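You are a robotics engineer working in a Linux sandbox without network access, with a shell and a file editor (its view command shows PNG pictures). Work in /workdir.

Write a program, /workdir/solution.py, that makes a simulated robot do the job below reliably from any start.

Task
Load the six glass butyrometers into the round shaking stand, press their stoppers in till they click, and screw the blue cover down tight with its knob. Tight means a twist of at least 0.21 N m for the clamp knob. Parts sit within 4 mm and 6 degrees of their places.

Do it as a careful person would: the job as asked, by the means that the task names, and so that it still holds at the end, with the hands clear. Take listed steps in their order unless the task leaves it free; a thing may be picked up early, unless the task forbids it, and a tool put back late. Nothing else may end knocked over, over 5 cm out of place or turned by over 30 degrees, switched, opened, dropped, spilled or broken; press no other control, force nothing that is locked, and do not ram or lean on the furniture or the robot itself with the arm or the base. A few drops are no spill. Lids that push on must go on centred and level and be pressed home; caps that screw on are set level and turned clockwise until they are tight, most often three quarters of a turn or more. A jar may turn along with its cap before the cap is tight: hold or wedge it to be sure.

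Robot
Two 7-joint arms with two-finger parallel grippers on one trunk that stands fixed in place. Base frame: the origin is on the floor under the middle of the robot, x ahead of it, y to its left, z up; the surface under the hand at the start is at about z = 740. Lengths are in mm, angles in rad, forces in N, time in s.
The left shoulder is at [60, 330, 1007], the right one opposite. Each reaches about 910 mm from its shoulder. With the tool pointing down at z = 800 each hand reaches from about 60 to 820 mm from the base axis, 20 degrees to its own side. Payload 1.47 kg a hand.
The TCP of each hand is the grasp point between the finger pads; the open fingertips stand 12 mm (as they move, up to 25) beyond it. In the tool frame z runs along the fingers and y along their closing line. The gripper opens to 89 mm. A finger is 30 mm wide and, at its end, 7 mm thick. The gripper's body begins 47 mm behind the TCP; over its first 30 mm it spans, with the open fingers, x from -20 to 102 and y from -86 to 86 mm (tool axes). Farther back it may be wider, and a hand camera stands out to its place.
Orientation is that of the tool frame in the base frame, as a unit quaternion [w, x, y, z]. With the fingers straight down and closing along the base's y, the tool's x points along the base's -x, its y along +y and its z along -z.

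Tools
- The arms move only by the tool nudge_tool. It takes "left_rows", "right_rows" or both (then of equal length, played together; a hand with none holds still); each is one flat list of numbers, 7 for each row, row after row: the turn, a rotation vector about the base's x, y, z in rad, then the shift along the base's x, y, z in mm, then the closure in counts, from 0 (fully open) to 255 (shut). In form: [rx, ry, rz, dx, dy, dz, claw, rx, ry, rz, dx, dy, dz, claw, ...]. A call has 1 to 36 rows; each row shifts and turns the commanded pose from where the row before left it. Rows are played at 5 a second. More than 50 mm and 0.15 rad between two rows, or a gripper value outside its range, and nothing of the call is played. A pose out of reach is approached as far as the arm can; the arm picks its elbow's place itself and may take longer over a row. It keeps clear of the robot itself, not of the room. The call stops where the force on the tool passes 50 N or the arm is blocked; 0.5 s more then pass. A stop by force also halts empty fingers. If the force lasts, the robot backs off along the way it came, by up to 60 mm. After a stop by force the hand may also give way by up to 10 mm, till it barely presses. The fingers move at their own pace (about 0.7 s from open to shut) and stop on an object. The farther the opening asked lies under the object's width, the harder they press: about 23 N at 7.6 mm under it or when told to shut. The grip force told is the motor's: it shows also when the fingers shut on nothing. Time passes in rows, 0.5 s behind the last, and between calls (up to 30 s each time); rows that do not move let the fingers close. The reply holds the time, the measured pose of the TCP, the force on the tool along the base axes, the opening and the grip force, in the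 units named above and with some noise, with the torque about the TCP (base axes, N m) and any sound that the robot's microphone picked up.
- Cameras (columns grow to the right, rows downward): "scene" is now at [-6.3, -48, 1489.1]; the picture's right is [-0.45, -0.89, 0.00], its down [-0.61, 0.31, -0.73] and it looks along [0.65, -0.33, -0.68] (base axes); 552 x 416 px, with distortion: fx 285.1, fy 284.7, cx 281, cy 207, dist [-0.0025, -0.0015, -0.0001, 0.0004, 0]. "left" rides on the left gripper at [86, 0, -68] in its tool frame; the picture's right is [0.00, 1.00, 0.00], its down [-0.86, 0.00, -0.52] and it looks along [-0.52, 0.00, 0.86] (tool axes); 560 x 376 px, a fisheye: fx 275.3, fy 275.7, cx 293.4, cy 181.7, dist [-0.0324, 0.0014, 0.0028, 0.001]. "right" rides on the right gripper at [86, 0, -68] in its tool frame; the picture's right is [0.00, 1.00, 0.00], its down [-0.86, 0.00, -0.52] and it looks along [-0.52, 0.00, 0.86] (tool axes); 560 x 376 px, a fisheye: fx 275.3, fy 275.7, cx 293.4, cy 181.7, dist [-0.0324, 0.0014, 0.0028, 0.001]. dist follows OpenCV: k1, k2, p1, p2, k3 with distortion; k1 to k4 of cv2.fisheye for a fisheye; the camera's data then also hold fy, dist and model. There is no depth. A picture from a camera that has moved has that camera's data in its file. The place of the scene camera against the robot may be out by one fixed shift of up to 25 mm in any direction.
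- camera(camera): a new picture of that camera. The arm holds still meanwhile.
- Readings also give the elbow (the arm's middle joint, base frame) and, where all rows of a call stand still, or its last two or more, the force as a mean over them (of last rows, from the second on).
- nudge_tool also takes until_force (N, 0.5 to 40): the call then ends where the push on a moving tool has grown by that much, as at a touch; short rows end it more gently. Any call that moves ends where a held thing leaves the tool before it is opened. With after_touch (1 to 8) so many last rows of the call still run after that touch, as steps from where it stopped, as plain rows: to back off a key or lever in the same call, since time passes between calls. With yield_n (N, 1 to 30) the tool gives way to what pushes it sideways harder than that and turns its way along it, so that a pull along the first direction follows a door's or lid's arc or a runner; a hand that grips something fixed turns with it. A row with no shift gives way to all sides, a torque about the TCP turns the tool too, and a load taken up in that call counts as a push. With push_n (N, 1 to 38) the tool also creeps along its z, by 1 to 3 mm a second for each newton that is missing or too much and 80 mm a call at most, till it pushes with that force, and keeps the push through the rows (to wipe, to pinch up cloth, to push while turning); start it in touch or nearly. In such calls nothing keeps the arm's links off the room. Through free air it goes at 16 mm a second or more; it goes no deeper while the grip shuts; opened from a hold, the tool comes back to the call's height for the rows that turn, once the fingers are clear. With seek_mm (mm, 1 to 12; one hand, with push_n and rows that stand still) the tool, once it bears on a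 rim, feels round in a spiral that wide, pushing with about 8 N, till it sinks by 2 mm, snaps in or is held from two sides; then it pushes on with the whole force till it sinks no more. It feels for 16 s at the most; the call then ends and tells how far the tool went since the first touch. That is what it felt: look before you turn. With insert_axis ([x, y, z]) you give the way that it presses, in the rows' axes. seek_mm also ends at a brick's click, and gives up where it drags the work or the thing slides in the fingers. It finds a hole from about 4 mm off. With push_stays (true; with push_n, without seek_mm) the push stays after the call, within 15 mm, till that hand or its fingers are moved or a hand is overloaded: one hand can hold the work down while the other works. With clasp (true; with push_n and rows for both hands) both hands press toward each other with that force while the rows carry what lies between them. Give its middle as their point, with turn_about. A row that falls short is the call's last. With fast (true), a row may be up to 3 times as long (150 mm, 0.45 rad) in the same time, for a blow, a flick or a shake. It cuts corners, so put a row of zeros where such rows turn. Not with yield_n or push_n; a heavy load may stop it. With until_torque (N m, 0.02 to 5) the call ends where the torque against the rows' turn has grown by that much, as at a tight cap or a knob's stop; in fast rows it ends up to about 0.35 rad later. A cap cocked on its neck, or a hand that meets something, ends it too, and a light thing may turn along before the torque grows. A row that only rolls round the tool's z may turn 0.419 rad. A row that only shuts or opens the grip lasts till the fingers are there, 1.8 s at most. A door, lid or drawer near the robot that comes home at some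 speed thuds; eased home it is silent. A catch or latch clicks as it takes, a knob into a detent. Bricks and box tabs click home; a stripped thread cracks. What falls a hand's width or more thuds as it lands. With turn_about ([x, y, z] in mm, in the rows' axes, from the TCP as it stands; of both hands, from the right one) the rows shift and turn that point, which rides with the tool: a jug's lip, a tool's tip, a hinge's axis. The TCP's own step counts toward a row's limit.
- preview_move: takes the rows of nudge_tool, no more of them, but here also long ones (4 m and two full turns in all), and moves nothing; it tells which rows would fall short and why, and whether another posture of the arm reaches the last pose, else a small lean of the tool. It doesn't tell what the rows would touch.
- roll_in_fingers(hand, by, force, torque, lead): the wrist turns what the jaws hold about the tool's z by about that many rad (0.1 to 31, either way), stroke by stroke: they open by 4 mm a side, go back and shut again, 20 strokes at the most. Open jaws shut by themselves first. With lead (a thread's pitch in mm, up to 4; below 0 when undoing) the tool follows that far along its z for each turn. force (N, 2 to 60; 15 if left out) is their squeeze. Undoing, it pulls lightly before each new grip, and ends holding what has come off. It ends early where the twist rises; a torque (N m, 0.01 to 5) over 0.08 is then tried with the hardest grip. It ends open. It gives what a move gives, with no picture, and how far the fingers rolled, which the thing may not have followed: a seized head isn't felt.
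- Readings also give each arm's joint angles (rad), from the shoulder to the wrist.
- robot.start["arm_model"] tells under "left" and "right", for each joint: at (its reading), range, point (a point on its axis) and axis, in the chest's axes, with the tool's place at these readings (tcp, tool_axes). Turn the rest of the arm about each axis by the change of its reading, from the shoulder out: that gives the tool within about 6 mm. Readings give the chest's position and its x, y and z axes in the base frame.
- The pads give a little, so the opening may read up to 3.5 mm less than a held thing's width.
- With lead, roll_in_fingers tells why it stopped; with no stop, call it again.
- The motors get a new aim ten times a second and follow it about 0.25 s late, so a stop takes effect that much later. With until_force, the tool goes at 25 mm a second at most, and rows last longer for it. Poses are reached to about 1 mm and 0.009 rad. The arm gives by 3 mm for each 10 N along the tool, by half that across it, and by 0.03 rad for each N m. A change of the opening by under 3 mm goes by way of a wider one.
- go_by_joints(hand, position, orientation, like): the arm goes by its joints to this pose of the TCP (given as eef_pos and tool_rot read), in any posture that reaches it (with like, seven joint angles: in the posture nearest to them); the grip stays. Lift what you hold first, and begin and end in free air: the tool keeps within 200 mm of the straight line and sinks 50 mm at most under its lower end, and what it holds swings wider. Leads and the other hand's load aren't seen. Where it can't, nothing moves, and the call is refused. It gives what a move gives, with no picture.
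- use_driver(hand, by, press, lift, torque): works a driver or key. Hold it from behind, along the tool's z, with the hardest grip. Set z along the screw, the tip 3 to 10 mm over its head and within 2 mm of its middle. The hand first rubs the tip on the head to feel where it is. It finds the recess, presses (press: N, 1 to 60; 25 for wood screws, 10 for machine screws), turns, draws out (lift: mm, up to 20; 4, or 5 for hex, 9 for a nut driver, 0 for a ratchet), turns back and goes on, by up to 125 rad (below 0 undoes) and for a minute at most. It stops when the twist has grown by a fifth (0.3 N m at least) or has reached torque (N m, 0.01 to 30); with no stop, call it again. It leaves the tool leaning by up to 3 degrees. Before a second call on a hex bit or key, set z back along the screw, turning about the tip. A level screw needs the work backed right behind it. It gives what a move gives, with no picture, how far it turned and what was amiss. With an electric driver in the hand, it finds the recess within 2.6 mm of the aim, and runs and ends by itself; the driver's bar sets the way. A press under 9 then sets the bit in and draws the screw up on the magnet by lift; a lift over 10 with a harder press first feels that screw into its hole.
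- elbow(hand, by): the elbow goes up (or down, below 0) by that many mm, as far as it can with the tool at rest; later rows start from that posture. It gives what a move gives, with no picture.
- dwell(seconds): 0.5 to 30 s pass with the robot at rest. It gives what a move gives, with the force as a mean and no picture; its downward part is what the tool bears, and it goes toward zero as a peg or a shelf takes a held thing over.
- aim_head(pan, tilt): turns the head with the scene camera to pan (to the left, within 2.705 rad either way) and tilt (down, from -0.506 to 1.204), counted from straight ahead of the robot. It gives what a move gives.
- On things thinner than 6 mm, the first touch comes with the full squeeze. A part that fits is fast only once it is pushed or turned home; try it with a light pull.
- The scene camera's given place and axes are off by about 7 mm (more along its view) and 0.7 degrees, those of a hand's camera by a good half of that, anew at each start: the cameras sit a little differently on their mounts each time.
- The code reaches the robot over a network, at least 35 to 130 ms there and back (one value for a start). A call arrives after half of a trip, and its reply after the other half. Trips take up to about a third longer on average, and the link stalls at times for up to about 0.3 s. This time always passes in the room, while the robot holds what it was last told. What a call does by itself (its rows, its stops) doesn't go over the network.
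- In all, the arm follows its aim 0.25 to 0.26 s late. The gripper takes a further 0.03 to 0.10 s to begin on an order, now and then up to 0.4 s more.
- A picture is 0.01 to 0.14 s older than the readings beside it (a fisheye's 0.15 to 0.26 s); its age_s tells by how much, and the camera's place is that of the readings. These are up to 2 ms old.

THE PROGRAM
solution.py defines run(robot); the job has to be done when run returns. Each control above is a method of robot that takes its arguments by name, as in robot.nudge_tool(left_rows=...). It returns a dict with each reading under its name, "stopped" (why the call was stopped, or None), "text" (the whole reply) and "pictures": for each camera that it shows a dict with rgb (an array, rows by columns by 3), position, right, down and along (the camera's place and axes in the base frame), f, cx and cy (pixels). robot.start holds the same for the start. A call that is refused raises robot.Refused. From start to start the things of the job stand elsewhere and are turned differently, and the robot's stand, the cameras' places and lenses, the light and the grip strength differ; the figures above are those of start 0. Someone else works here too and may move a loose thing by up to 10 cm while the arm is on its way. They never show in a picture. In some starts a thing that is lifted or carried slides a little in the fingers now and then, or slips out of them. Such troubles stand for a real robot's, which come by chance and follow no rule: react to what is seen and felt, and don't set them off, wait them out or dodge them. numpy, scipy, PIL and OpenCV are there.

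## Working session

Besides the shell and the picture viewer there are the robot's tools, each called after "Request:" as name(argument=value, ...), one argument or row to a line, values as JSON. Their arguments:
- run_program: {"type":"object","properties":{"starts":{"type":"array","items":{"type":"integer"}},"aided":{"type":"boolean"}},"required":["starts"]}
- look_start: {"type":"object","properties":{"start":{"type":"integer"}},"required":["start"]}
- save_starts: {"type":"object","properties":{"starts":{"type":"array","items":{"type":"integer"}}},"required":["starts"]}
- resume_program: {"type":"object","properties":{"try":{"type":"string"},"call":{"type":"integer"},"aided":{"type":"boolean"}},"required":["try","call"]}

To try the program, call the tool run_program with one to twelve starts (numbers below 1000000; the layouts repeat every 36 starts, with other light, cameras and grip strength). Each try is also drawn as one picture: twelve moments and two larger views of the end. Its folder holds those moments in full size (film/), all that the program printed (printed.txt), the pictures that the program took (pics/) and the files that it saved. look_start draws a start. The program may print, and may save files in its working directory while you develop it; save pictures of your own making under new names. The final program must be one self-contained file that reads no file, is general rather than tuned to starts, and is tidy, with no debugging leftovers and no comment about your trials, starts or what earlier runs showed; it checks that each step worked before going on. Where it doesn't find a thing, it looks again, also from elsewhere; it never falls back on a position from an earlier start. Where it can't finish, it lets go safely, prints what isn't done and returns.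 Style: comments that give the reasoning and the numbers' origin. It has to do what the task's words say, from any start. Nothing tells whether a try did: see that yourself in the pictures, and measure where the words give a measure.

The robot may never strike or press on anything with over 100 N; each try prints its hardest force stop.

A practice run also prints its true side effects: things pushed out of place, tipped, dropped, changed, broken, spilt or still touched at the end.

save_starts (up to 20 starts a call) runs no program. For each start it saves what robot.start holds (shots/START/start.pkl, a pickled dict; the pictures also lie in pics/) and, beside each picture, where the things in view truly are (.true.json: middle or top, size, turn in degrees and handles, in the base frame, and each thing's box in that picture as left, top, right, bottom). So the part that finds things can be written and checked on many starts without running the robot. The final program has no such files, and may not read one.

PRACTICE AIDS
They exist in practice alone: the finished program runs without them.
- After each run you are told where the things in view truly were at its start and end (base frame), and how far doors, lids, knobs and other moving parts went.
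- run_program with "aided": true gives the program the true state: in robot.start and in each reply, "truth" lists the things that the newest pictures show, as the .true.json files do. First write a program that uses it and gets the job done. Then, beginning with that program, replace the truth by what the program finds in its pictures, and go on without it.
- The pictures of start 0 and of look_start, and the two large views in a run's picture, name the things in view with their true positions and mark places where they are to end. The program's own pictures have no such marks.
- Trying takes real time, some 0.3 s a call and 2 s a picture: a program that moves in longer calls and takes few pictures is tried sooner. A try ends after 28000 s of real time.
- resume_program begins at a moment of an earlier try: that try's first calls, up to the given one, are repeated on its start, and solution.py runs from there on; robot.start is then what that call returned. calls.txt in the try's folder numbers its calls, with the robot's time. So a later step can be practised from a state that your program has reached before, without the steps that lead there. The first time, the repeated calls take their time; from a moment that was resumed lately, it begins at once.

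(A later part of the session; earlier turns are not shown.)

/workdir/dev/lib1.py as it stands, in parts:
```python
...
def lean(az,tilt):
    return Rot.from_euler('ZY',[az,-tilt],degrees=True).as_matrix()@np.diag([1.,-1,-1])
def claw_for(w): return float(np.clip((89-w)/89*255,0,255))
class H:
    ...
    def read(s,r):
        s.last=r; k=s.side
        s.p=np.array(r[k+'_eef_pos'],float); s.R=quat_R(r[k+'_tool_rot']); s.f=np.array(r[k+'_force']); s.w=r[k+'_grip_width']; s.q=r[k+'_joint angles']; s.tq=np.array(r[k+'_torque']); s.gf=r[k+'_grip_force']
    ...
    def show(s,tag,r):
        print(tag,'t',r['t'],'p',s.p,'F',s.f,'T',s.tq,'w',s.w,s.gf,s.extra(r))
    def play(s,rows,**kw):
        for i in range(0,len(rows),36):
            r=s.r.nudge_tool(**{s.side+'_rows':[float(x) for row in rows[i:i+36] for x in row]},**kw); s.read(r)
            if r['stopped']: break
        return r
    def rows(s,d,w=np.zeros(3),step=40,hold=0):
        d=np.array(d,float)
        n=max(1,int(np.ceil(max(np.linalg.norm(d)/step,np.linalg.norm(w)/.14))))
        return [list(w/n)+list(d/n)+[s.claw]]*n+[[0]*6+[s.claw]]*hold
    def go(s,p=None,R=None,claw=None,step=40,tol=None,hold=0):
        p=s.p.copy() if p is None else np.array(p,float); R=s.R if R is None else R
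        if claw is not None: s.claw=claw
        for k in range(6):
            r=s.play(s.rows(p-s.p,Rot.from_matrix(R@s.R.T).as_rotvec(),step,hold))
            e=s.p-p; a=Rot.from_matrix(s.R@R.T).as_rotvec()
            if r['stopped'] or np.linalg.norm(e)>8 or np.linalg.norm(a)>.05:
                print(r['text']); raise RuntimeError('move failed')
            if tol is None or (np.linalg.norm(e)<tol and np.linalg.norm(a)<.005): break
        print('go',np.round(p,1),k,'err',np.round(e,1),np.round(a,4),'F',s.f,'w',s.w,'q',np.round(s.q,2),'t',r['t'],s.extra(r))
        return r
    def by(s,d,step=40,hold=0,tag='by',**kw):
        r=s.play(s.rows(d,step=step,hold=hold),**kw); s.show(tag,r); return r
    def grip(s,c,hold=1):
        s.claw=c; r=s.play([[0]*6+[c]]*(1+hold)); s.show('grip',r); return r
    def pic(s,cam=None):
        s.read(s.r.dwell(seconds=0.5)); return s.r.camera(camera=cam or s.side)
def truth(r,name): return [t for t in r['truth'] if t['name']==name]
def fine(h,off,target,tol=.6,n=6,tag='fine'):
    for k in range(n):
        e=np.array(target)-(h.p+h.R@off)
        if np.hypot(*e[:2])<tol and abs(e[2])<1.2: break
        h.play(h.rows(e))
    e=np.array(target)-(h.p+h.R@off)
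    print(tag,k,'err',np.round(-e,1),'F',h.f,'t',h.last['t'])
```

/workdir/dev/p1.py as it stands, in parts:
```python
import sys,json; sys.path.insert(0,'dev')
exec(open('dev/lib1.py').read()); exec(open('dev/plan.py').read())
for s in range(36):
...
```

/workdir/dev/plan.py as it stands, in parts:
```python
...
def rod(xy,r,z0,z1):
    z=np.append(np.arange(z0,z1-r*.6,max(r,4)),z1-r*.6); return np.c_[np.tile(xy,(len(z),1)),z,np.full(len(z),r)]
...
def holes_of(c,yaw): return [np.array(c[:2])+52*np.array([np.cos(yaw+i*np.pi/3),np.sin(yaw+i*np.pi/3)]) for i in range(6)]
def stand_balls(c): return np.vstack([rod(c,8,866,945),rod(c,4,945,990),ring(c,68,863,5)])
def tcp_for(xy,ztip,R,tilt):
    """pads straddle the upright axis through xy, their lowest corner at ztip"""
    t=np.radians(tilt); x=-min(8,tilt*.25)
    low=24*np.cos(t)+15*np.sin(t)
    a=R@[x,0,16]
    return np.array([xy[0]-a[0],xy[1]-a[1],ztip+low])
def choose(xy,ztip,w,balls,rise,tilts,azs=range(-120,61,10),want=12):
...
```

View /workdir/v/a.png

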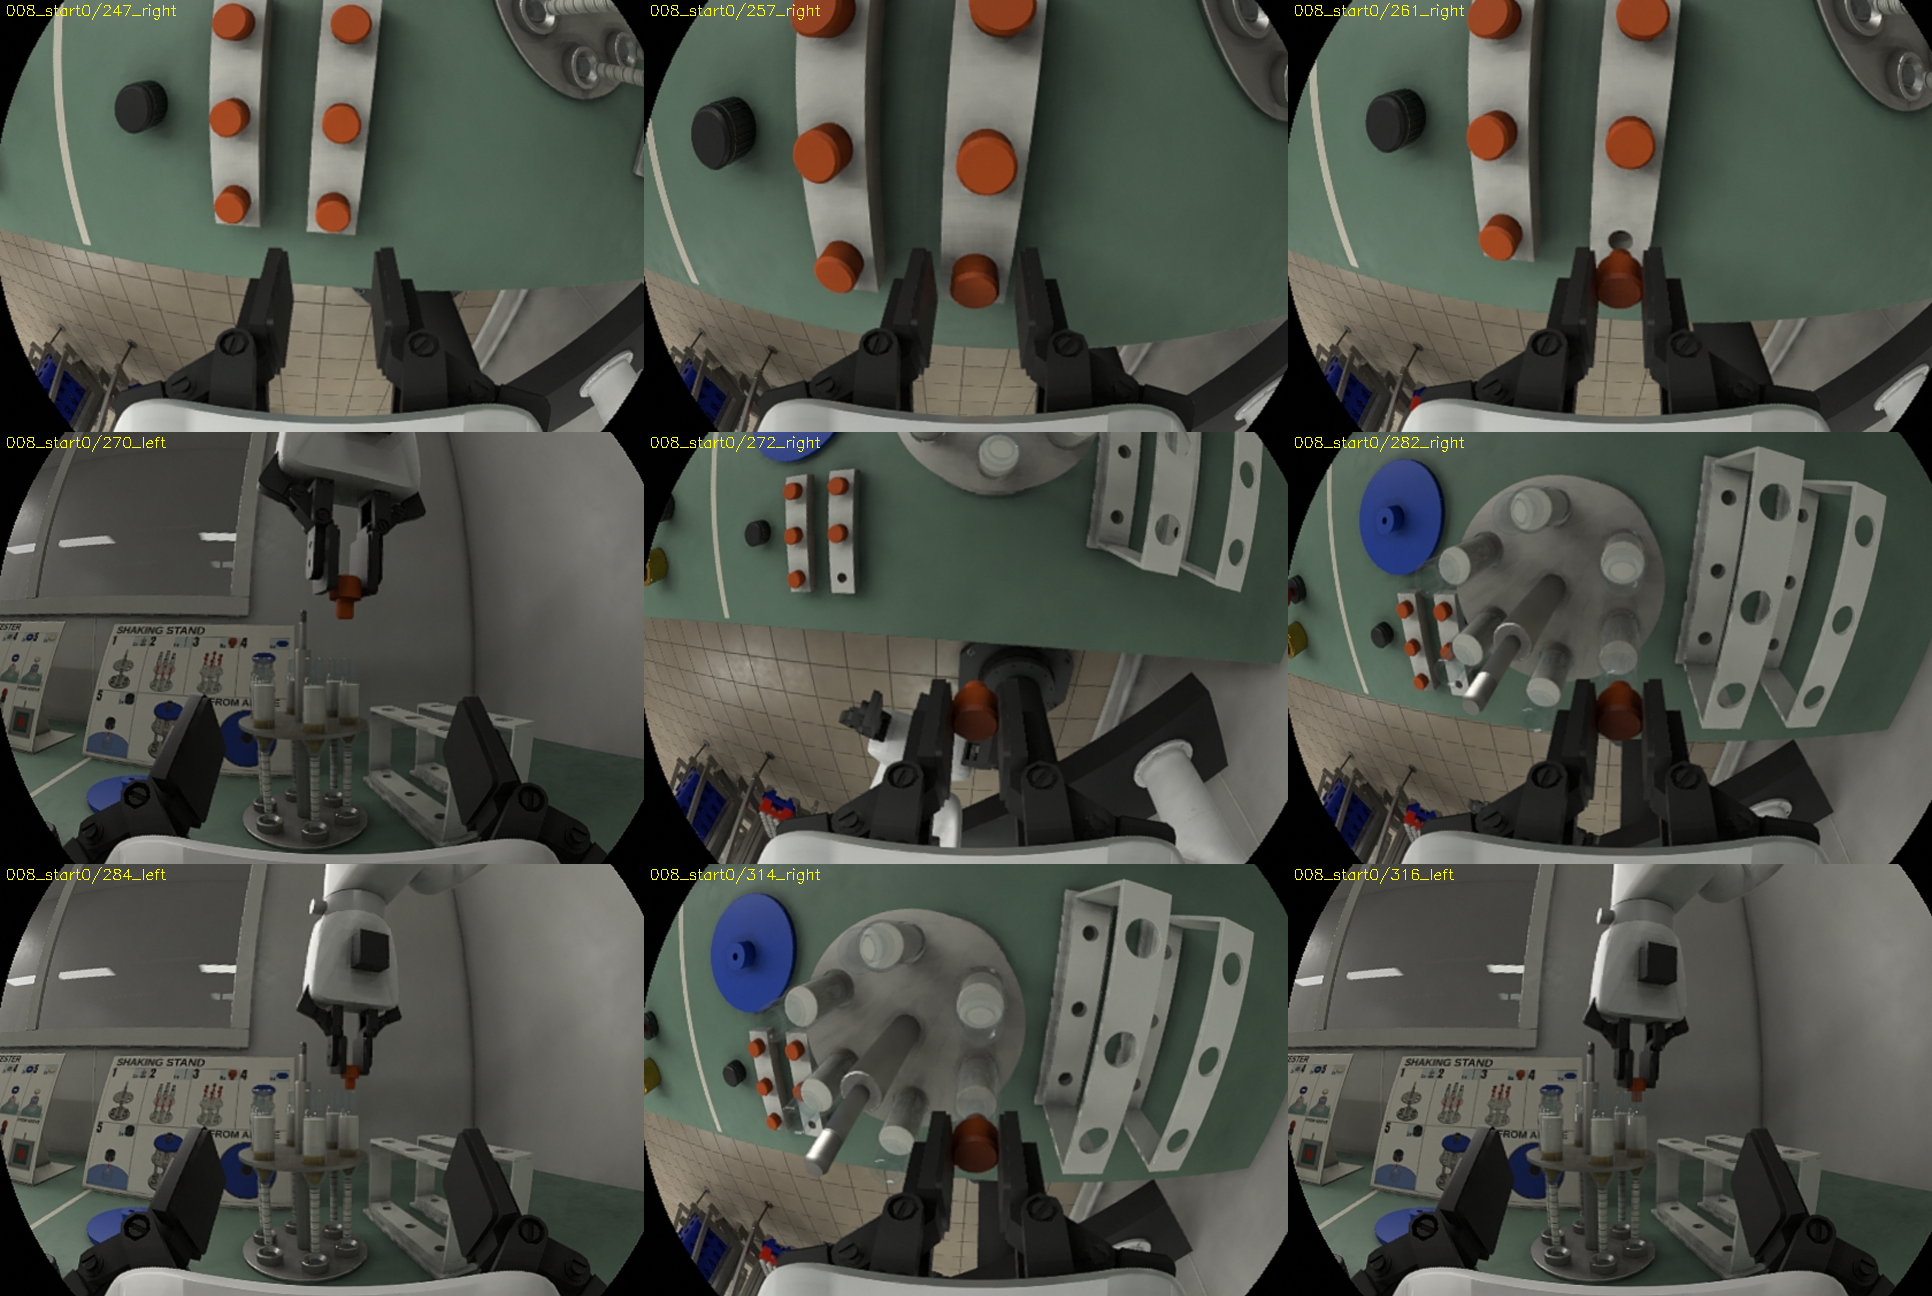

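View /workdir/v/b.png

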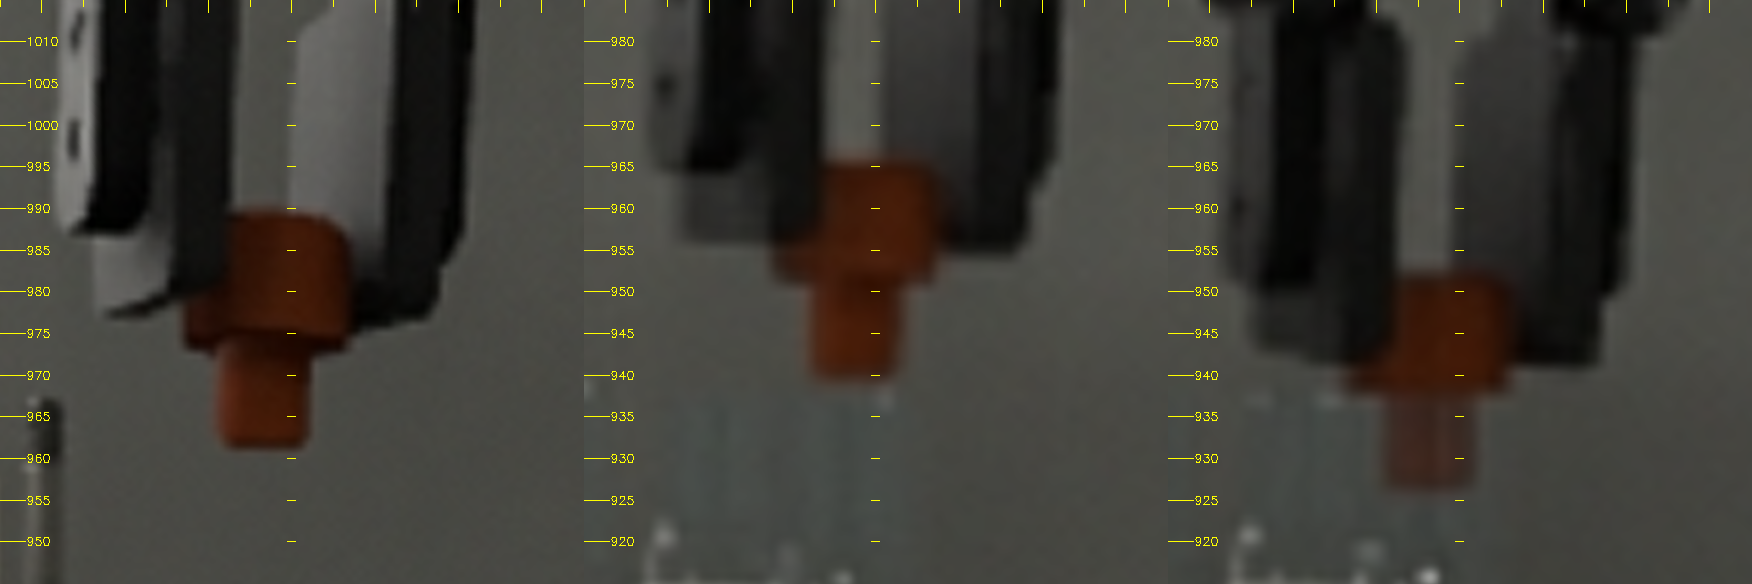

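```bash
cd /workdir; tail -3 runs/008_start0/calls.txt; python - <<'E'
s=open('dev/lib1.py').read()
s=s.replace("""        for k in range(6):
            r=s.play(s.rows(p-s.p,Rot.from_matrix(R@s.R.T).as_rotvec(),step,hold))
            e=s.p-p; a=Rot.from_matrix(s.R@R.T).as_rotvec()
            if r['stopped'] or np.linalg.norm(e)>8 or np.linalg.norm(a)>.05:
                print(r['text']); raise RuntimeError('move failed')
            if tol is None or (np.linalg.norm(e)<tol and np.linalg.norm(a)<.005): break
""","""        for k in range(3):
            w=Rot.from_matrix(R@s.R.T).as_rotvec()
            r=s.play(s.rows(p-s.p,w*(np.linalg.norm(w)>.008),step,hold))
            e=s.p-p; a=Rot.from_matrix(s.R@R.T).as_rotvec()
            if r['stopped'] or np.linalg.norm(e)>25 or np.linalg.norm(a)>.05:
                print(r['text']); raise RuntimeError('move failed')
            if np.linalg.norm(e)<5 and np.linalg.norm(a)<(.009 if tol else .02): break
""")
open('dev/lib1.py','w').write(s)
E
cat dev/lib1.py dev/plan.py > solution.py; cat >> solution.py <<'E'
def run(robot):
    h=H(robot,claw=claw_for(34)); l=H(robot,'left')
    l.go([480,50,1000],lean(-90,100))
    c=np.array([655,-402.]); Hs=holes_of(c,np.radians(-162.2))
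    S=[(646,-172),(688,-130),(682,-209),(725,-166),(719,-246),(762,-203)]
    h.go([h.p[0]-20,h.p[1],1050])
    for i,dev in zip(range(1,6),[(1,0),(0,1.5),(2,0),(0,-2.5),(0,0)]):
        o=Hs[i]; B=np.vstack([stand_balls(c)]+[rod(e,11,866,950) for e in Hs if e is not o])
        _,az,t,rm,g,a=choose(o,938,32,B,60,range(10,21,5),range(-60,41,10)); R=lean(az,t); print('STOPPER',i,dev,az,t,rm,g)
        p=tcp_for(S[i],761,R,t); top=np.r_[S[i],772]
        R0=lean(-10,t)
        p=tcp_for(S[i],761,R0,t)
        h.go([p[0]-20,p[1],1030],R0); h.go(p+[0,0,20],R0,tol=1); fine(h,np.zeros(3),p)
        h.grip(255); off=h.R.T@(top-h.p); h.by([0,0,25],10)
        h.go([p[0]-20,p[1],1040],R0)
        q=np.r_[o+dev,936+26+2]
        h.go(q-R@off+[0,0,60],R); h.go(q-R@off+[0,0,5],R,tol=1); fine(h,off,q)
        r=h.by([0,0,-24],2,until_force=8); print('top',h.p+h.R@off)
        if 'snap' not in r['text']:
            r=h.play([[0]*6+[255]]*2,push_n=12,seek_mm=4,insert_axis=[0,0,-1]); h.show('seek',r); print('top',h.p+h.R@off)
        h.grip(claw_for(32)); r=h.go(h.p+[0,0,50],R); print(min(truth(r,'rubber stopper'),key=lambda t:np.linalg.norm(t['centre'][:2]-o))['centre'])
        h.go([h.p[0]-20,h.p[1],1050],R)
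    h.go([620,-400,1050],lean(-20,30)); h.pic()
    B=np.vstack([stand_balls(c)]+[rod(e,11,866,950) for e in Hs])
    cv=np.array([849.6,-271])
    _,az,t,rm,g,a=choose(cv,751,45,B,50,range(10,61,5),range(-60,61,5)); R=lean(az,t); print('COVER',az,t,rm,g,a)
    p=tcp_for(cv,751,R,t); top=np.r_[cv,770]
    h.go([p[0]-60,p[1]+20,1040],R,claw=claw_for(48)); h.go(p+[-10,0,120],R); h.pic('scene'); h.go(p+[0,0,40],R,tol=1); h.pic(); h.pic('scene'); h.go(p+[0,0,3],R); fine(h,np.zeros(3),p); h.pic()
    h.grip(255); off=h.R.T@(top-h.p); print(off); h.by([0,0,25],10,hold=3); h.pic()
    h.go(p+[-10,0,150],R); h.go(p+[-30,0,275],R); h.pic()
    q=np.r_[c,990+30+3]
    h.go(q-R@off+[0,0,15],R,tol=1); fine(h,off,q); r=h.pic(); print(truth(r,'stand cover'))
    r=h.by([0,0,-12],1,until_force=5); print('top',h.p+h.R@off); h.pic()
E
```

```text
278 306.0 s camera
279 307.5 s nudge_tool
280 308.5 s nudge_tool
```

```bash
cd /workdir; ls; ls dev runs; cat solution.py
```

```text
dev
pics
runs
shots
solution.py
start0
v
dev:
crop.py
geo.py
kin.py
lib0.py
lib1.py
m1.py
m2.py
m3.py
m4.py
mount0.npy
p1.py
plan.py
proto.py
sheet.py
summ.py

runs:
003_start0
004_start0
005_start0
006_start0
007_start0
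008_start0
import numpy as np, pickle
from scipy.spatial.transform import Rotation as Rot
np.set_printoptions(suppress=True,linewidth=200)
def quat_R(q): return Rot.from_quat([q[1],q[2],q[3],q[0]]).as_matrix()
def lean(az,tilt):
    return Rot.from_euler('ZY',[az,-tilt],degrees=True).as_matrix()@np.diag([1.,-1,-1])
def claw_for(w): return float(np.clip((89-w)/89*255,0,255))
class H:
    def __init__(s,robot,side='right',claw=0):
        s.r=robot; s.side=side; s.read(robot.start); s.claw=claw
    def read(s,r):
        s.last=r; k=s.side
        s.p=np.array(r[k+'_eef_pos'],float); s.R=quat_R(r[k+'_tool_rot']); s.f=np.array(r[k+'_force']); s.w=r[k+'_grip_width']; s.q=r[k+'_joint angles']; s.tq=np.array(r[k+'_torque']); s.gf=r[k+'_grip_force']
    def extra(s,r):
        return ' | '.join(l for l in r['text'].split('\n') if not l.startswith(('left_','right_','chest','head','t:','right joints allow','left joints allow')))
    def show(s,tag,r):
        print(tag,'t',r['t'],'p',s.p,'F',s.f,'T',s.tq,'w',s.w,s.gf,s.extra(r))
    def play(s,rows,**kw):
        for i in range(0,len(rows),36):
            r=s.r.nudge_tool(**{s.side+'_rows':[float(x) for row in rows[i:i+36] for x in row]},**kw); s.read(r)
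            if r['stopped']: break
        return r
    def rows(s,d,w=np.zeros(3),step=40,hold=0):
        d=np.array(d,float)
        n=max(1,int(np.ceil(max(np.linalg.norm(d)/step,np.linalg.norm(w)/.14))))
        return [list(w/n)+list(d/n)+[s.claw]]*n+[[0]*6+[s.claw]]*hold
    def go(s,p=None,R=None,claw=None,step=40,tol=None,hold=0):
        p=s.p.copy() if p is None else np.array(p,float); R=s.R if R is None else R
        if claw is not None: s.claw=claw
        for k in range(3):
            w=Rot.from_matrix(R@s.R.T).as_rotvec()
            r=s.play(s.rows(p-s.p,w*(np.linalg.norm(w)>.008),step,hold))
            e=s.p-p; a=Rot.from_matrix(s.R@R.T).as_rotvec()
            if r['stopped'] or np.linalg.norm(e)>25 or np.linalg.norm(a)>.05:
                print(r['text']); raise RuntimeError('move failed')
            if np.linalg.norm(e)<5 and np.linalg.norm(a)<(.009 if tol else .02): break
        print('go',np.round(p,1),k,'err',np.round(e,1),np.round(a,4),'F',s.f,'w',s.w,'q',np.round(s.q,2),'t',r['t'],s.extra(r))
        return r
    def by(s,d,step=40,hold=0,tag='by',**kw):
        r=s.play(s.rows(d,step=step,hold=hold),**kw); s.show(tag,r); return r
    def grip(s,c,hold=1):
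        s.claw=c; r=s.play([[0]*6+[c]]*(1+hold)); s.show('grip',r); return r
    def pic(s,cam=None):
        s.read(s.r.dwell(seconds=0.5)); return s.r.camera(camera=cam or s.side)
def truth(r,name): return [t for t in r['truth'] if t['name']==name]
def fine(h,off,target,tol=.6,n=6,tag='fine'):
    for k in range(n):
        e=np.array(target)-(h.p+h.R@off)
        if np.hypot(*e[:2])<tol and abs(e[2])<1.2: break
        h.play(h.rows(e))
    e=np.array(target)-(h.p+h.R@off)
    print(tag,k,'err',np.round(-e,1),'F',h.f,'t',h.last['t'])
SHOULDER=np.array([60,-330,1007.])
def hand_boxes(w):
    h=w/2
    return np.array([[-15,h,-18,15,h+7,24],[-9,h+7,-20,9,h+14,14],[-13,h+3,-55,13,h+19,-13],[-9,h+19,-45,9,h+36,-22],[-9,h+36,-70,9,h+54,-33],
      [-20,-1,-62,20,58,-48],[-25,-1,-75,25,58,-62],[-38,-1,-150,38,58,-75],[-58,-1,-115,-20,25,-72],[20,-1,-110,104,25,-47]],float)
def wrist(p,R):
    z=R[:,2]; F=p-246.8*z; u=SHOULDER-F; u=u-z*(u@z); return F,F+76*u/np.linalg.norm(u)
def spare_reach(p,R): return 648.8-np.linalg.norm(wrist(p,R)[1]-SHOULDER)
def hand_gap(p,R,w,balls):
    q=(balls[:,:3]-p)@R; q[:,1]=np.abs(q[:,1]); B=hand_boxes(w)
    d=np.maximum(np.maximum(B[:,:3]-q[:,None],q[:,None]-B[:,3:]),0)
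    return (np.linalg.norm(d,axis=2).min(1)-balls[:,3]).min()
def arm_gap(p,R,balls):
    F,W=wrist(p,R); E=SHOULDER-W; E/=np.linalg.norm(E)
    S=np.array([[*(F+60*R[:,2]),48],[*F,62],[*W,75],[*(W+70*E),75],[*(W+140*E),70]])
    return (np.linalg.norm(balls[:,None,:3]-S[:,:3],axis=2)-S[:,3]-balls[:,3:]).min()
def rod(xy,r,z0,z1):
    z=np.append(np.arange(z0,z1-r*.6,max(r,4)),z1-r*.6); return np.c_[np.tile(xy,(len(z),1)),z,np.full(len(z),r)]
def ring(xy,R,z,r):
    a=np.linspace(0,2*np.pi,24,endpoint=False); return np.c_[xy[0]+R*np.cos(a),xy[1]+R*np.sin(a),np.full(24,z),np.full(24,r)]
def holes_of(c,yaw): return [np.array(c[:2])+52*np.array([np.cos(yaw+i*np.pi/3),np.sin(yaw+i*np.pi/3)]) for i in range(6)]
def stand_balls(c): return np.vstack([rod(c,8,866,945),rod(c,4,945,990),ring(c,68,863,5)])
def tcp_for(xy,ztip,R,tilt):
    """pads straddle the upright axis through xy, their lowest corner at ztip"""
    t=np.radians(tilt); x=-min(8,tilt*.25)
    low=24*np.cos(t)+15*np.sin(t)
    a=R@[x,0,16]
    return np.array([xy[0]-a[0],xy[1]-a[1],ztip+low])
def choose(xy,ztip,w,balls,rise,tilts,azs=range(-120,61,10),want=12):
    best=None
    for t in tilts:
        for az in azs:
            R=lean(az,t); p=tcp_for(xy,ztip,R,t)
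            rm=min(spare_reach(p,R),spare_reach(p+[0,0,rise],R))
            if rm<-30: continue
            g=hand_gap(p,R,w,balls); a=arm_gap(p,R,balls)
            s=min(min(rm,25)*want/25,min(g,want),min(a,30)*want/30)+.1*(min(rm,40)*want/25+min(g,want*1.5)+min(a,50)*want/30)-.03*t-.01*abs(az+20)
            if best is None or s>best[0]: best=(s,az,t,rm,g,a)
    return best
def run(robot):
    h=H(robot,claw=claw_for(34)); l=H(robot,'left')
    l.go([480,50,1000],lean(-90,100))
    c=np.array([655,-402.]); Hs=holes_of(c,np.radians(-162.2))
    S=[(646,-172),(688,-130),(682,-209),(725,-166),(719,-246),(762,-203)]
    h.go([h.p[0]-20,h.p[1],1050])
    for i,dev in zip(range(1,6),[(1,0),(0,1.5),(2,0),(0,-2.5),(0,0)]):
        o=Hs[i]; B=np.vstack([stand_balls(c)]+[rod(e,11,866,950) for e in Hs if e is not o])
        _,az,t,rm,g,a=choose(o,938,32,B,60,range(10,21,5),range(-60,41,10)); R=lean(az,t); print('STOPPER',i,dev,az,t,rm,g)
        p=tcp_for(S[i],761,R,t); top=np.r_[S[i],772]
        R0=lean(-10,t)
        p=tcp_for(S[i],761,R0,t)
        h.go([p[0]-20,p[1],1030],R0); h.go(p+[0,0,20],R0,tol=1); fine(h,np.zeros(3),p)
        h.grip(255); off=h.R.T@(top-h.p); h.by([0,0,25],10)
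        h.go([p[0]-20,p[1],1040],R0)
        q=np.r_[o+dev,936+26+2]
        h.go(q-R@off+[0,0,60],R); h.go(q-R@off+[0,0,5],R,tol=1); fine(h,off,q)
        r=h.by([0,0,-24],2,until_force=8); print('top',h.p+h.R@off)
        if 'snap' not in r['text']:
            r=h.play([[0]*6+[255]]*2,push_n=12,seek_mm=4,insert_axis=[0,0,-1]); h.show('seek',r); print('top',h.p+h.R@off)
        h.grip(claw_for(32)); r=h.go(h.p+[0,0,50],R); print(min(truth(r,'rubber stopper'),key=lambda t:np.linalg.norm(t['centre'][:2]-o))['centre'])
        h.go([h.p[0]-20,h.p[1],1050],R)
    h.go([620,-400,1050],lean(-20,30)); h.pic()
    B=np.vstack([stand_balls(c)]+[rod(e,11,866,950) for e in Hs])
    cv=np.array([849.6,-271])
    _,az,t,rm,g,a=choose(cv,751,45,B,50,range(10,61,5),range(-60,61,5)); R=lean(az,t); print('COVER',az,t,rm,g,a)
    p=tcp_for(cv,751,R,t); top=np.r_[cv,770]
    h.go([p[0]-60,p[1]+20,1040],R,claw=claw_for(48)); h.go(p+[-10,0,120],R); h.pic('scene'); h.go(p+[0,0,40],R,tol=1); h.pic(); h.pic('scene'); h.go(p+[0,0,3],R); fine(h,np.zeros(3),p); h.pic()
    h.grip(255); off=h.R.T@(top-h.p); print(off); h.by([0,0,25],10,hold=3); h.pic()
    h.go(p+[-10,0,150],R); h.go(p+[-30,0,275],R); h.pic()
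    q=np.r_[c,990+30+3]
    h.go(q-R@off+[0,0,15],R,tol=1); fine(h,off,q); r=h.pic(); print(truth(r,'stand cover'))
    r=h.by([0,0,-12],1,until_force=5); print('top',h.p+h.R@off); h.pic()
```

```bash
cd /workdir; cat dev/proto.py; cat dev/geo.py
```

```text
def seg_gap(a,b,obs):
    d=b-a; t=np.clip((obs[:,:2]-a)@d/max(d@d,1e-9),0,1); return (np.linalg.norm(a+t[:,None]*d-obs[:,:2],axis=1)-obs[:,2]).min()
def via(a,b,obs,ok):
    best=None; m=(a+b)/2
    for dx in range(-140,141,10):
        for dy in range(-140,141,10):
            v=m+[dx,dy]
            s=min(seg_gap(a,v,obs),seg_gap(v,b,obs),28)-.02*(np.linalg.norm(v-a)+np.linalg.norm(b-v))
            if (best is None or s>best[0]) and ok(v): best=(s,v)
    return best[1]
def near(r,name,p):
    t=min(truth(r,name),key=lambda t:np.linalg.norm(np.array(t['centre'][:2])-p[:2])); return t['centre'],t['tilt']
def tubes_(robot,h,c,Hs):
    T=[np.array(t['centre'][:2]) for t in truth(robot.start,'butyrometer')]
    d=c-np.mean(T,0); d/=np.linalg.norm(d)
    Hs=sorted(Hs,key=lambda o:-o@d); T.sort(key=lambda t:np.linalg.norm(t-c))
    for i,o in enumerate(Hs):
        B=np.vstack([stand_balls(c)]+[rod(e,11,866,936) for e in Hs[:i]])
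        _,az,t,rm,g,a=choose(o,916,32,B,140,range(0,21,5),range(-80,61,10)); R=lean(az,t); print('TUBE',i,T[i],o,az,t,rm,g)
        p=tcp_for(T[i],916,R,t); q=tcp_for(o,916,R,t); off=p[:2]-T[i]
        h.go([p[0],p[1],1050],R,claw=claw_for(36)); h.go(p+[0,0,30],R,tol=.7); h.go(p,R,tol=.7); h.grip(255)
        h.by([0,0,20],10); h.go(p+[0,0,140],R,step=25)
        obs=np.array([[*c,8]]+[[*e,12] for e in Hs[:i]+T[i+1:]])
        v=via(T[i],o,obs,lambda v:spare_reach(np.r_[v+off,p[2]+140],R)>8)
        h.go(np.r_[v+off,p[2]+140],R,step=25); h.go(q+[0,0,140],R,step=25,tol=1.); r=h.pic(); print(near(r,'butyrometer',o))
        h.by([0,0,-100],5,until_force=5); h.go(q+[0,0,38],R,tol=.6)
        h.by([0,0,-30],3,until_force=5)
        h.by([0,0,-14],1,until_force=4)
        h.grip(claw_for(32)); h.go(h.p+[0,0,60],R); r=h.pic(); print(near(r,'butyrometer',o),near(r,'shaking stand',o))
        h.go([h.p[0]-20,h.p[1],1050],R)
def run(robot):
    h=H(robot)
    h.go([400,-450,1100],lean(-90,0)); h.go([480,-400,1100],lean(-20,30))
    st=truth(robot.start,'shaking stand')[0]; c=np.array(st['centre'][:2]); Hs=holes_of(c,np.radians(st['yaw']))
    tubes_(robot,h,c,Hs)
import numpy as np, cv2, json, pickle
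from scipy.spatial.transform import Rotation as Rot
from scipy.optimize import least_squares
from scipy.ndimage import map_coordinates
def loadpic(f):
    d=json.load(open(f[:-4]+'.json')); d['rgb']=cv2.imread(f)[:,:,::-1].copy(); return d
class View:
    def __init__(s,d,mount=None):
        s.rgb=d['rgb']; s.p0=np.array(d['position'],float)
        s.R0=Rot.from_matrix(np.array([d['right'],d['down'],d['along']]).T).as_matrix()
        s.f=np.array([d['f'],d['fy']]); s.c=np.array([d['cx'],d['cy']]); s.k=np.array(d['dist']); s.fish=d['model']=='fisheye'
        s.set(np.zeros(6) if mount is None else mount)
    def set(s,m):
        s.p=s.p0+s.R0@m[:3]; s.R=s.R0@Rot.from_rotvec(m[3:6]).as_matrix()
    def proj(s,X):
        c=(np.asarray(X,float)-s.p)@s.R; r=np.hypot(c[...,0],c[...,1])+1e-9
        if s.fish:
            t=np.arctan2(r,c[...,2]); t2=t*t; k=s.k
            g=t*(1+t2*(k[0]+t2*(k[1]+t2*(k[2]+t2*k[3]))))/r
        else:
            t2=(r/c[...,2])**2; g=(1+t2*(s.k[0]+t2*s.k[1]))/c[...,2]
        return c[...,:2]*g[...,None]*s.f+s.c
    def ray(s,uv):
        d=(np.asarray(uv,float)-s.c)/s.f; r=np.hypot(d[...,0],d[...,1])+1e-9; t=r.copy(); k=s.k
        if s.fish:
            for _ in range(8):
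                t2=t*t; t=r/(1+t2*(k[0]+t2*(k[1]+t2*(k[2]+t2*k[3]))))
        else: t=np.arctan(r)
        v=np.concatenate([d*(np.sin(t)/r)[...,None],np.cos(t)[...,None]],-1)
        return v@s.R.T
    def hit(s,uv,z):
        d=s.ray(uv); return s.p+d*((z-s.p[2])/d[...,2])[...,None]
    def ortho(s,c,z,half,res,ex=None,ey=None):
        g=np.arange(-half,half+1e-6,res)
        ex=np.array([0,-1,0.]) if ex is None else ex; ey=np.array([-1,0,0.]) if ey is None else ey
        X=np.array([c[0],c[1],z])+g[None,:,None]*ex+g[:,None,None]*ey
        uv=s.proj(X).astype(np.float32)
        return cv2.remap(s.rgb,uv[...,0],uv[...,1],cv2.INTER_CUBIC)
def circ(c,r,n=48,a0=0,a1=2*np.pi):
    a=np.linspace(a0,a1,n,endpoint=False); return np.asarray(c,float)+r*np.stack([np.cos(a),np.sin(a),0*a],-1)
def draw(v,curves,k=3,box=None):
    im=cv2.resize(v.rgb[:,:,::-1],None,fx=k,fy=k,interpolation=cv2.INTER_CUBIC)
    for X in curves:
        for u in (v.proj(X)+.5)*k-.5:
            cv2.circle(im,(int(round(u[0])),int(round(u[1]))),1,(255,0,255),-1)
    if box: im=im[box[1]*k:box[3]*k,box[0]*k:box[2]*k]
    return im
def side(v,c,z,half,res=0.15,grid=10):
    """rectify on the vertical plane through c that faces the camera"""
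    d=np.array([c[0],c[1],0])-v.p*[1,1,0]; d/=np.linalg.norm(d)
    im=v.ortho(c,z,half,res,np.array([d[1],-d[0],0]),np.array([0,0,-1.]))[:,:,::-1].copy()
    for zz in range(int((z-half)//grid+1)*grid,int(z+half),grid):
        y=int((z+half-zz)/res); cv2.line(im,(0,y),(25,y),(0,255,255),1); cv2.putText(im,str(zz),(26,y+4),0,0.4,(0,255,255))
        cv2.line(im,(int(half/res)-4,y),(int(half/res)+4,y),(0,255,255),1)
    for xx in range(-int(half//5)*5,int(half),5):
        x=int((half+xx)/res); cv2.line(im,(x,0),(x,12 if xx%10==0 else 6),(0,255,255),1)
    return im
```

Request:
resume_program(
  try="008_start0",
  call=280,
  aided=true,
)

```text
start 0: the program ran to its end; ended at 481 s after 133 calls; force stops 1, the hardest at 50 N; side effects: fat cover is still touched; picture: runs/009_start0/film.png
truly, at the start (base frame, mm): shaking stand middle [655.0, -402.0, 865.0], turned -162.0 degrees; butyrometer middle [502.0, -446.0, 841.0], turned -135.0 degrees; butyrometer middle [442.0, -506.0, 841.0], turned -135.0 degrees; butyrometer middle [555.0, -499.0, 841.0], turned -135.0 degrees; butyrometer middle [495.0, -559.0, 841.0], turned -135.0 degrees; butyrometer middle [608.0, -552.0, 841.0], turned -135.0 degrees; butyrometer middle [548.0, -612.0, 841.0], turned -135.0 degrees; stand cover middle [850.0, -271.0, 755.0], turned -125.0 degrees; rubber stopper middle [646.0, -172.0, 759.0], turned -135.0 degrees; rubber stopper middle [688.0, -130.0, 759.0], turned -135.0 degrees; rubber stopper middle [682.0, -209.0, 759.0], turned -135.0 degrees; rubber stopper middle [725.0, -166.0, 759.0], turned -135.0 degrees; rubber stopper middle [719.0, -246.0, 759.0], turned -135.0 degrees; rubber stopper middle [762.0, -203.0, 759.0], turned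 -135.0 degrees; clamp knob middle [778.0, -122.0, 751.0], turned -125.0 degrees
truly, at the end (base frame, mm): shaking stand middle [655.0, -402.0, 865.0], turned -162.0 degrees; butyrometer middle [693.0, -437.0, 841.0], turned -134.0 degrees; butyrometer middle [606.0, -417.0, 841.0], turned -136.0 degrees; butyrometer middle [704.0, -386.0, 841.0], turned -135.0 degrees; butyrometer middle [617.0, -367.0, 841.0], turned -133.0 degrees; butyrometer middle [667.0, -351.0, 841.0], turned -129.0 degrees; butyrometer middle [644.0, -452.0, 841.0], turned -134.0 degrees; stand cover middle [655.0, -402.0, 995.0], turned -124.0 degrees; rubber stopper middle [606.0, -417.0, 937.0], turned -136.0 degrees; rubber stopper middle [644.0, -452.0, 937.0], turned -105.0 degrees; rubber stopper middle [693.0, -437.0, 937.0], turned -165.0 degrees; rubber stopper middle [704.0, -386.0, 937.0], turned -144.0 degrees; rubber stopper middle [666.0, -350.0, 937.0], turned -164.0 degrees; rubber stopper middle [617.0, -367.0, 937.0], turned -145.0 degrees; clamp knob middle [778.0, -122.0, 751.0], turned -125.0 degrees; leaflet middle [974.0, -458.0, 873.0], turned -141.0 degrees
7.9 -366.8 1050. ] 0 err [-1.1 -0.1  1. ] [-0.0019 -0.002  -0.0021] F [-0.5 -0.2  0.6] w 31.7 q [ 0.01  0.06 -0.06  1.77 -0.06  1.14  0.32] t 445.0 stops so far: 1, the hardest at 50 N
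go [ 620. -400. 1050.] 0 err [-2.3 -0.5 -0.2] [-0.0058  0.0032  0.    ] F [ 0.6 -0.7 -0.3] w 31.7 q [-0.01 -0.06 -0.08  2.07 -0.23  0.64  0.41] t 446.1 stops so far: 1, the hardest at 50 N
COVER -35 40 39.87405407642984 79.59259879579315 53.56661503689651
go [ 786.2 -248.6 1040. ] 0 err [ 0.3  2.9 -1.1] [ 0.0056 -0.0028  0.0059] F [-0.5 -0.3 -0.6] w 47.6 q [ 0.27  0.56 -0.04  1.28 -0.63  0.89  1.14] t 449.1 stops so far: 1, the hardest at 50 N
go [ 836.2 -268.6  899. ] 0 err [-3.7 -1.6  1.8] [-0.0028  0.0018  0.0025] F [-1.3 -0.4 -0.1] w 47.6 q [ 0.23  0.85 -0.1   1.2  -0.66  0.69  1.23] t 451.2 stops so far: 1, the hardest at 50 N
go [ 846.2 -268.6  819. ] 0 err [ 1.9 -2.6 -2.5] [-0.0023  0.0036  0.0023] F [ 0.6 -0.5 -0.1] w 47.6 q [ 0.24  1.05 -0.14  1.08 -0.67  0.61  1.28] t 453.6 stops so far: 1, the hardest at 50 N
go [ 846.2 -268.6  782. ] 1 err [-1.6 -0.3 -4. ] [-0.0028  0.0018  0.0025] F [-0.2 -0.2  0. ] w 47.6 q [ 0.25  1.11 -0.17  1.08 -0.69  0.56  1.34] t 457.9 stops so far: 1, the hardest at 50 N
fine 2 err [0.  0.2 1.2] F [ 0.1 -0.9  0.7] t 459.4
grip t 461.8 p [ 845.9 -268.3  779.7] F [ 0.1 -0.9 -0.5] T [ 0.06 -0.12 -0.04] w 32.1 22.5 stops so far: 1, the hardest at 50 N
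[-2.71790447  0.03076658 10.37699613]
by t 463.6 p [ 846.7 -269.1  803.7] F [ 0.   0.2 -1. ] T [-0.01 -0.01 -0.03] w 32.1 22.9 stops so far: 1, the hardest at 50 N
go [ 836.2 -268.6  929. ] 0 err [-2.2  0.6  2.4] [ 0.0013 -0.0061  0.0027] F [ 0.5  0.1 -0.6] w 32.1 q [ 0.22  0.82 -0.07  1.17 -0.66  0.74  1.2 ] t 466.2 stops so far: 1, the hardest at 50 N
go [ 816.2 -268.6 1054. ] 0 err [3.5 0.  1.1] [-0.0007 -0.0062  0.0015] F [ 0.5 -0.1 -1.9] w 32.1 q [ 0.22  0.7  -0.04  1.04 -0.58  0.96  1.04] t 468.3 stops so far: 1, the hardest at 50 N
go [ 651.3 -399.3 1047.7] 1 err [ 1.4 -1.8  0.5] [ 0.0007 -0.0059  0.0045] F [ 1.1 -0.5 -1.3] w 32.1 q [ 0.08  0.03 -0.13  2.02 -0.66  0.58  1.03] t 472.0 stops so far: 1, the hardest at 50 N
fine 4 err [-0.2 -0.3 -0.5] F [-0.4 -0.5 -1.3] t 475.9
[{'name': 'stand cover', 'centre': [655.0, -403.0, 1008.0], 'size': [145.0, 144.0, 30.0], 'yaw': -124.0, 'tilt': 0, 'foot_top_z': [992.0, 1023.0]}]
by t 479.9 p [ 650.8 -399.8 1020. ] F [ 0.2  2.7 -0.7] T [0.08 0.02 0.01] w 32.1 23.3 stops so far: 1, the hardest at 50 N
top [ 654.59677766 -402.40451733 1010.31129684]
```

```bash
cd /workdir; grep -n -E "STOPPER|^by|^top|seek|^\[" runs/009_start0/printed.txt | cut -c1-420; ls runs/009_start0/pics | grep png; tail -5 runs/009_start0/calls.txt
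```

```text
3:STOPPER 1 (1, 0) 20 10 103.16010142943708 13.340440444267081
8:by t 323.2 p [ 687.8 -130.1  812.3] F [ 0.7 -0.2 -0.1] T [-0.03  0.   -0.07] w 19.7 23.1 
13:by t 336.4 p [ 645.2 -452.3  965.5] F [0.3 1.3 0. ] T [ 0.05 -0.01  0.03] w 19.7 22.8 heard: snap | stopped in row 12 (right hand): the force on the tool changed by as much as was asked; the commanded pose now lies on the row's line, as far along as the tool got
14:top [ 645.86691018 -452.15690225  949.79889323]
17:[644.0, -452.0, 937.0]
19:STOPPER 2 (0, 1.5) -40 10 62.771354227649 13.34044044426706
24:by t 349.3 p [ 681.4 -208.7  813.5] F [-0.6 -0.3 -1. ] T [ 0.03 -0.01  0.02] w 19.8 22.6 stops so far: 1, the hardest at 50 N
29:by t 358.0 p [ 695.  -435.1  974.2] F [-0.2  0.1 -0.5] T [-0.02  0.02 -0.02] w 19.8 23.1 stops so far: 1, the hardest at 50 N | stopped in row 7 (right hand): the force on the tool changed by as much as was asked; the commanded pose now lies on the row's line, as far along as the tool got
30:top [ 695.27414371 -435.47084951  958.80398377]
31:seek t 360.5 p [ 694.8 -435.3  965. ] F [-0.5 -0.2 -0.3] T [ 0.    0.   -0.03] w 19.8 22.9 the right tool went since the first touch: [-0.4, -0.2, -0.8] | heard: snap | stops so far: 1, the hardest at 50 N | stopped in row 2 (right hand): it sank and bears again, or is held from two sides; the commanded pose is now the measured one
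32:top [ 695.07670855 -435.67001283  949.60400952]
35:[695.0, -436.0, 937.0]
37:STOPPER 3 (2, 0) -20 10 63.44123631453658 11.890248554676084
42:by t 374.6 p [ 722.8 -166.   812. ] F [1.4 0.2 0. ] T [0.   0.   0.02] w 19.7 22.8 stops so far: 1, the hardest at 50 N
47:by t 387.2 p [ 706.6 -385.8  963.7] F [-0.2  0.9  1.6] T [ 0.12  0.01 -0.01] w 19.7 22.9 heard: snap | stops so far: 1, the hardest at 50 N | stopped in row 12 (right hand): the force on the tool changed by as much as was asked; the commanded pose now lies on the row's line, as far along as the tool got
48:top [ 707.17141798 -386.08653813  949.39575666]
51:[705.0, -386.0, 937.0]
53:STOPPER 4 (0, -2.5) -40 10 91.85772350623085 13.902674870815733
58:by t 400.5 p [ 716.5 -245.2  812.9] F [ 0.3 -0.2  0.1] T [0.01 0.01 0.01] w 19.8 22.6 stops so far: 1, the hardest at 50 N
63:by t 408.6 p [ 667.3 -354.   977.5] F [0.3 0.  0.8] T [-0.03 -0.01  0.  ] w 19.8 23.0 stops so far: 1, the hardest at 50 N | stopped in row 5 (right hand): the force on the tool changed by as much as was asked; the commanded pose now lies on the row's line, as far along as the tool got
64:top [ 667.04045538 -354.17236012  961.79895135]
65:seek t 420.6 p [ 666.1 -348.7  965.1] F [-0.5 -0.6  0.3] T [0.   0.   0.01] w 19.8 22.8 the right tool went since the first touch: [-1.7, 5.0, -11.8] | heard: snap | stops so far: 1, the hardest at 50 N | stopped in row 2 (right hand): it sank and bears again, or is held from two sides; the commanded pose is now the measured one
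66:top [ 665.81960666 -348.92786433  949.40001728]
69:[666.0, -349.0, 937.0]
71:STOPPER 5 (0, 0) -20 10 142.62743152964657 11.890248554676031
76:by t 431.3 p [ 761.6 -204.   811.3] F [ 0.2  0.1 -0.3] T [0.02 0.   0.04] w 19.5 23.3 stops so far: 1, the hardest at 50 N
81:by t 441.7 p [ 616.6 -367.2  965.2] F [0.2 0.3 0.8] T [-0.01 -0.05  0.02] w 19.5 23.0 heard: snap | stops so far: 1, the hardest at 50 N | stopped in row 11 (right hand): the force on the tool changed by as much as was asked; the commanded pose now lies on the row's line, as far along as the tool got
82:top [ 617.23250463 -367.16245282  950.10369157]
85:[617.0, -367.0, 937.0]
95:[-2.71790447  0.03076658 10.37699613]
96:by t 463.6 p [ 846.7 -269.1  803.7] F [ 0.   0.2 -1. ] T [-0.01 -0.01 -0.03] w 32.1 22.9 stops so far: 1, the hardest at 50 N
101:[{'name': 'stand cover', 'centre': [655.0, -403.0, 1008.0], 'size': [145.0, 144.0, 30.0], 'yaw': -124.0, 'tilt': 0, 'foot_top_z': [992.0, 1023.0]}]
102:by t 479.9 p [ 650.8 -399.8 1020. ] F [ 0.2  2.7 -0.7] T [0.08 0.02 0.01] w 32.1 23.3 stops so far: 1, the hardest at 50 N
103:top [ 654.59677766 -402.40451733 1010.31129684]
426_right.png
430_scene.png
433_right.png
435_scene.png
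441_right.png
445_right.png
449_right.png
457_right.png
461_right.png
409 476.9 s dwell
410 476.9 s camera
411 479.9 s nudge_tool
412 480.9 s dwell
413 481.0 s camera
```

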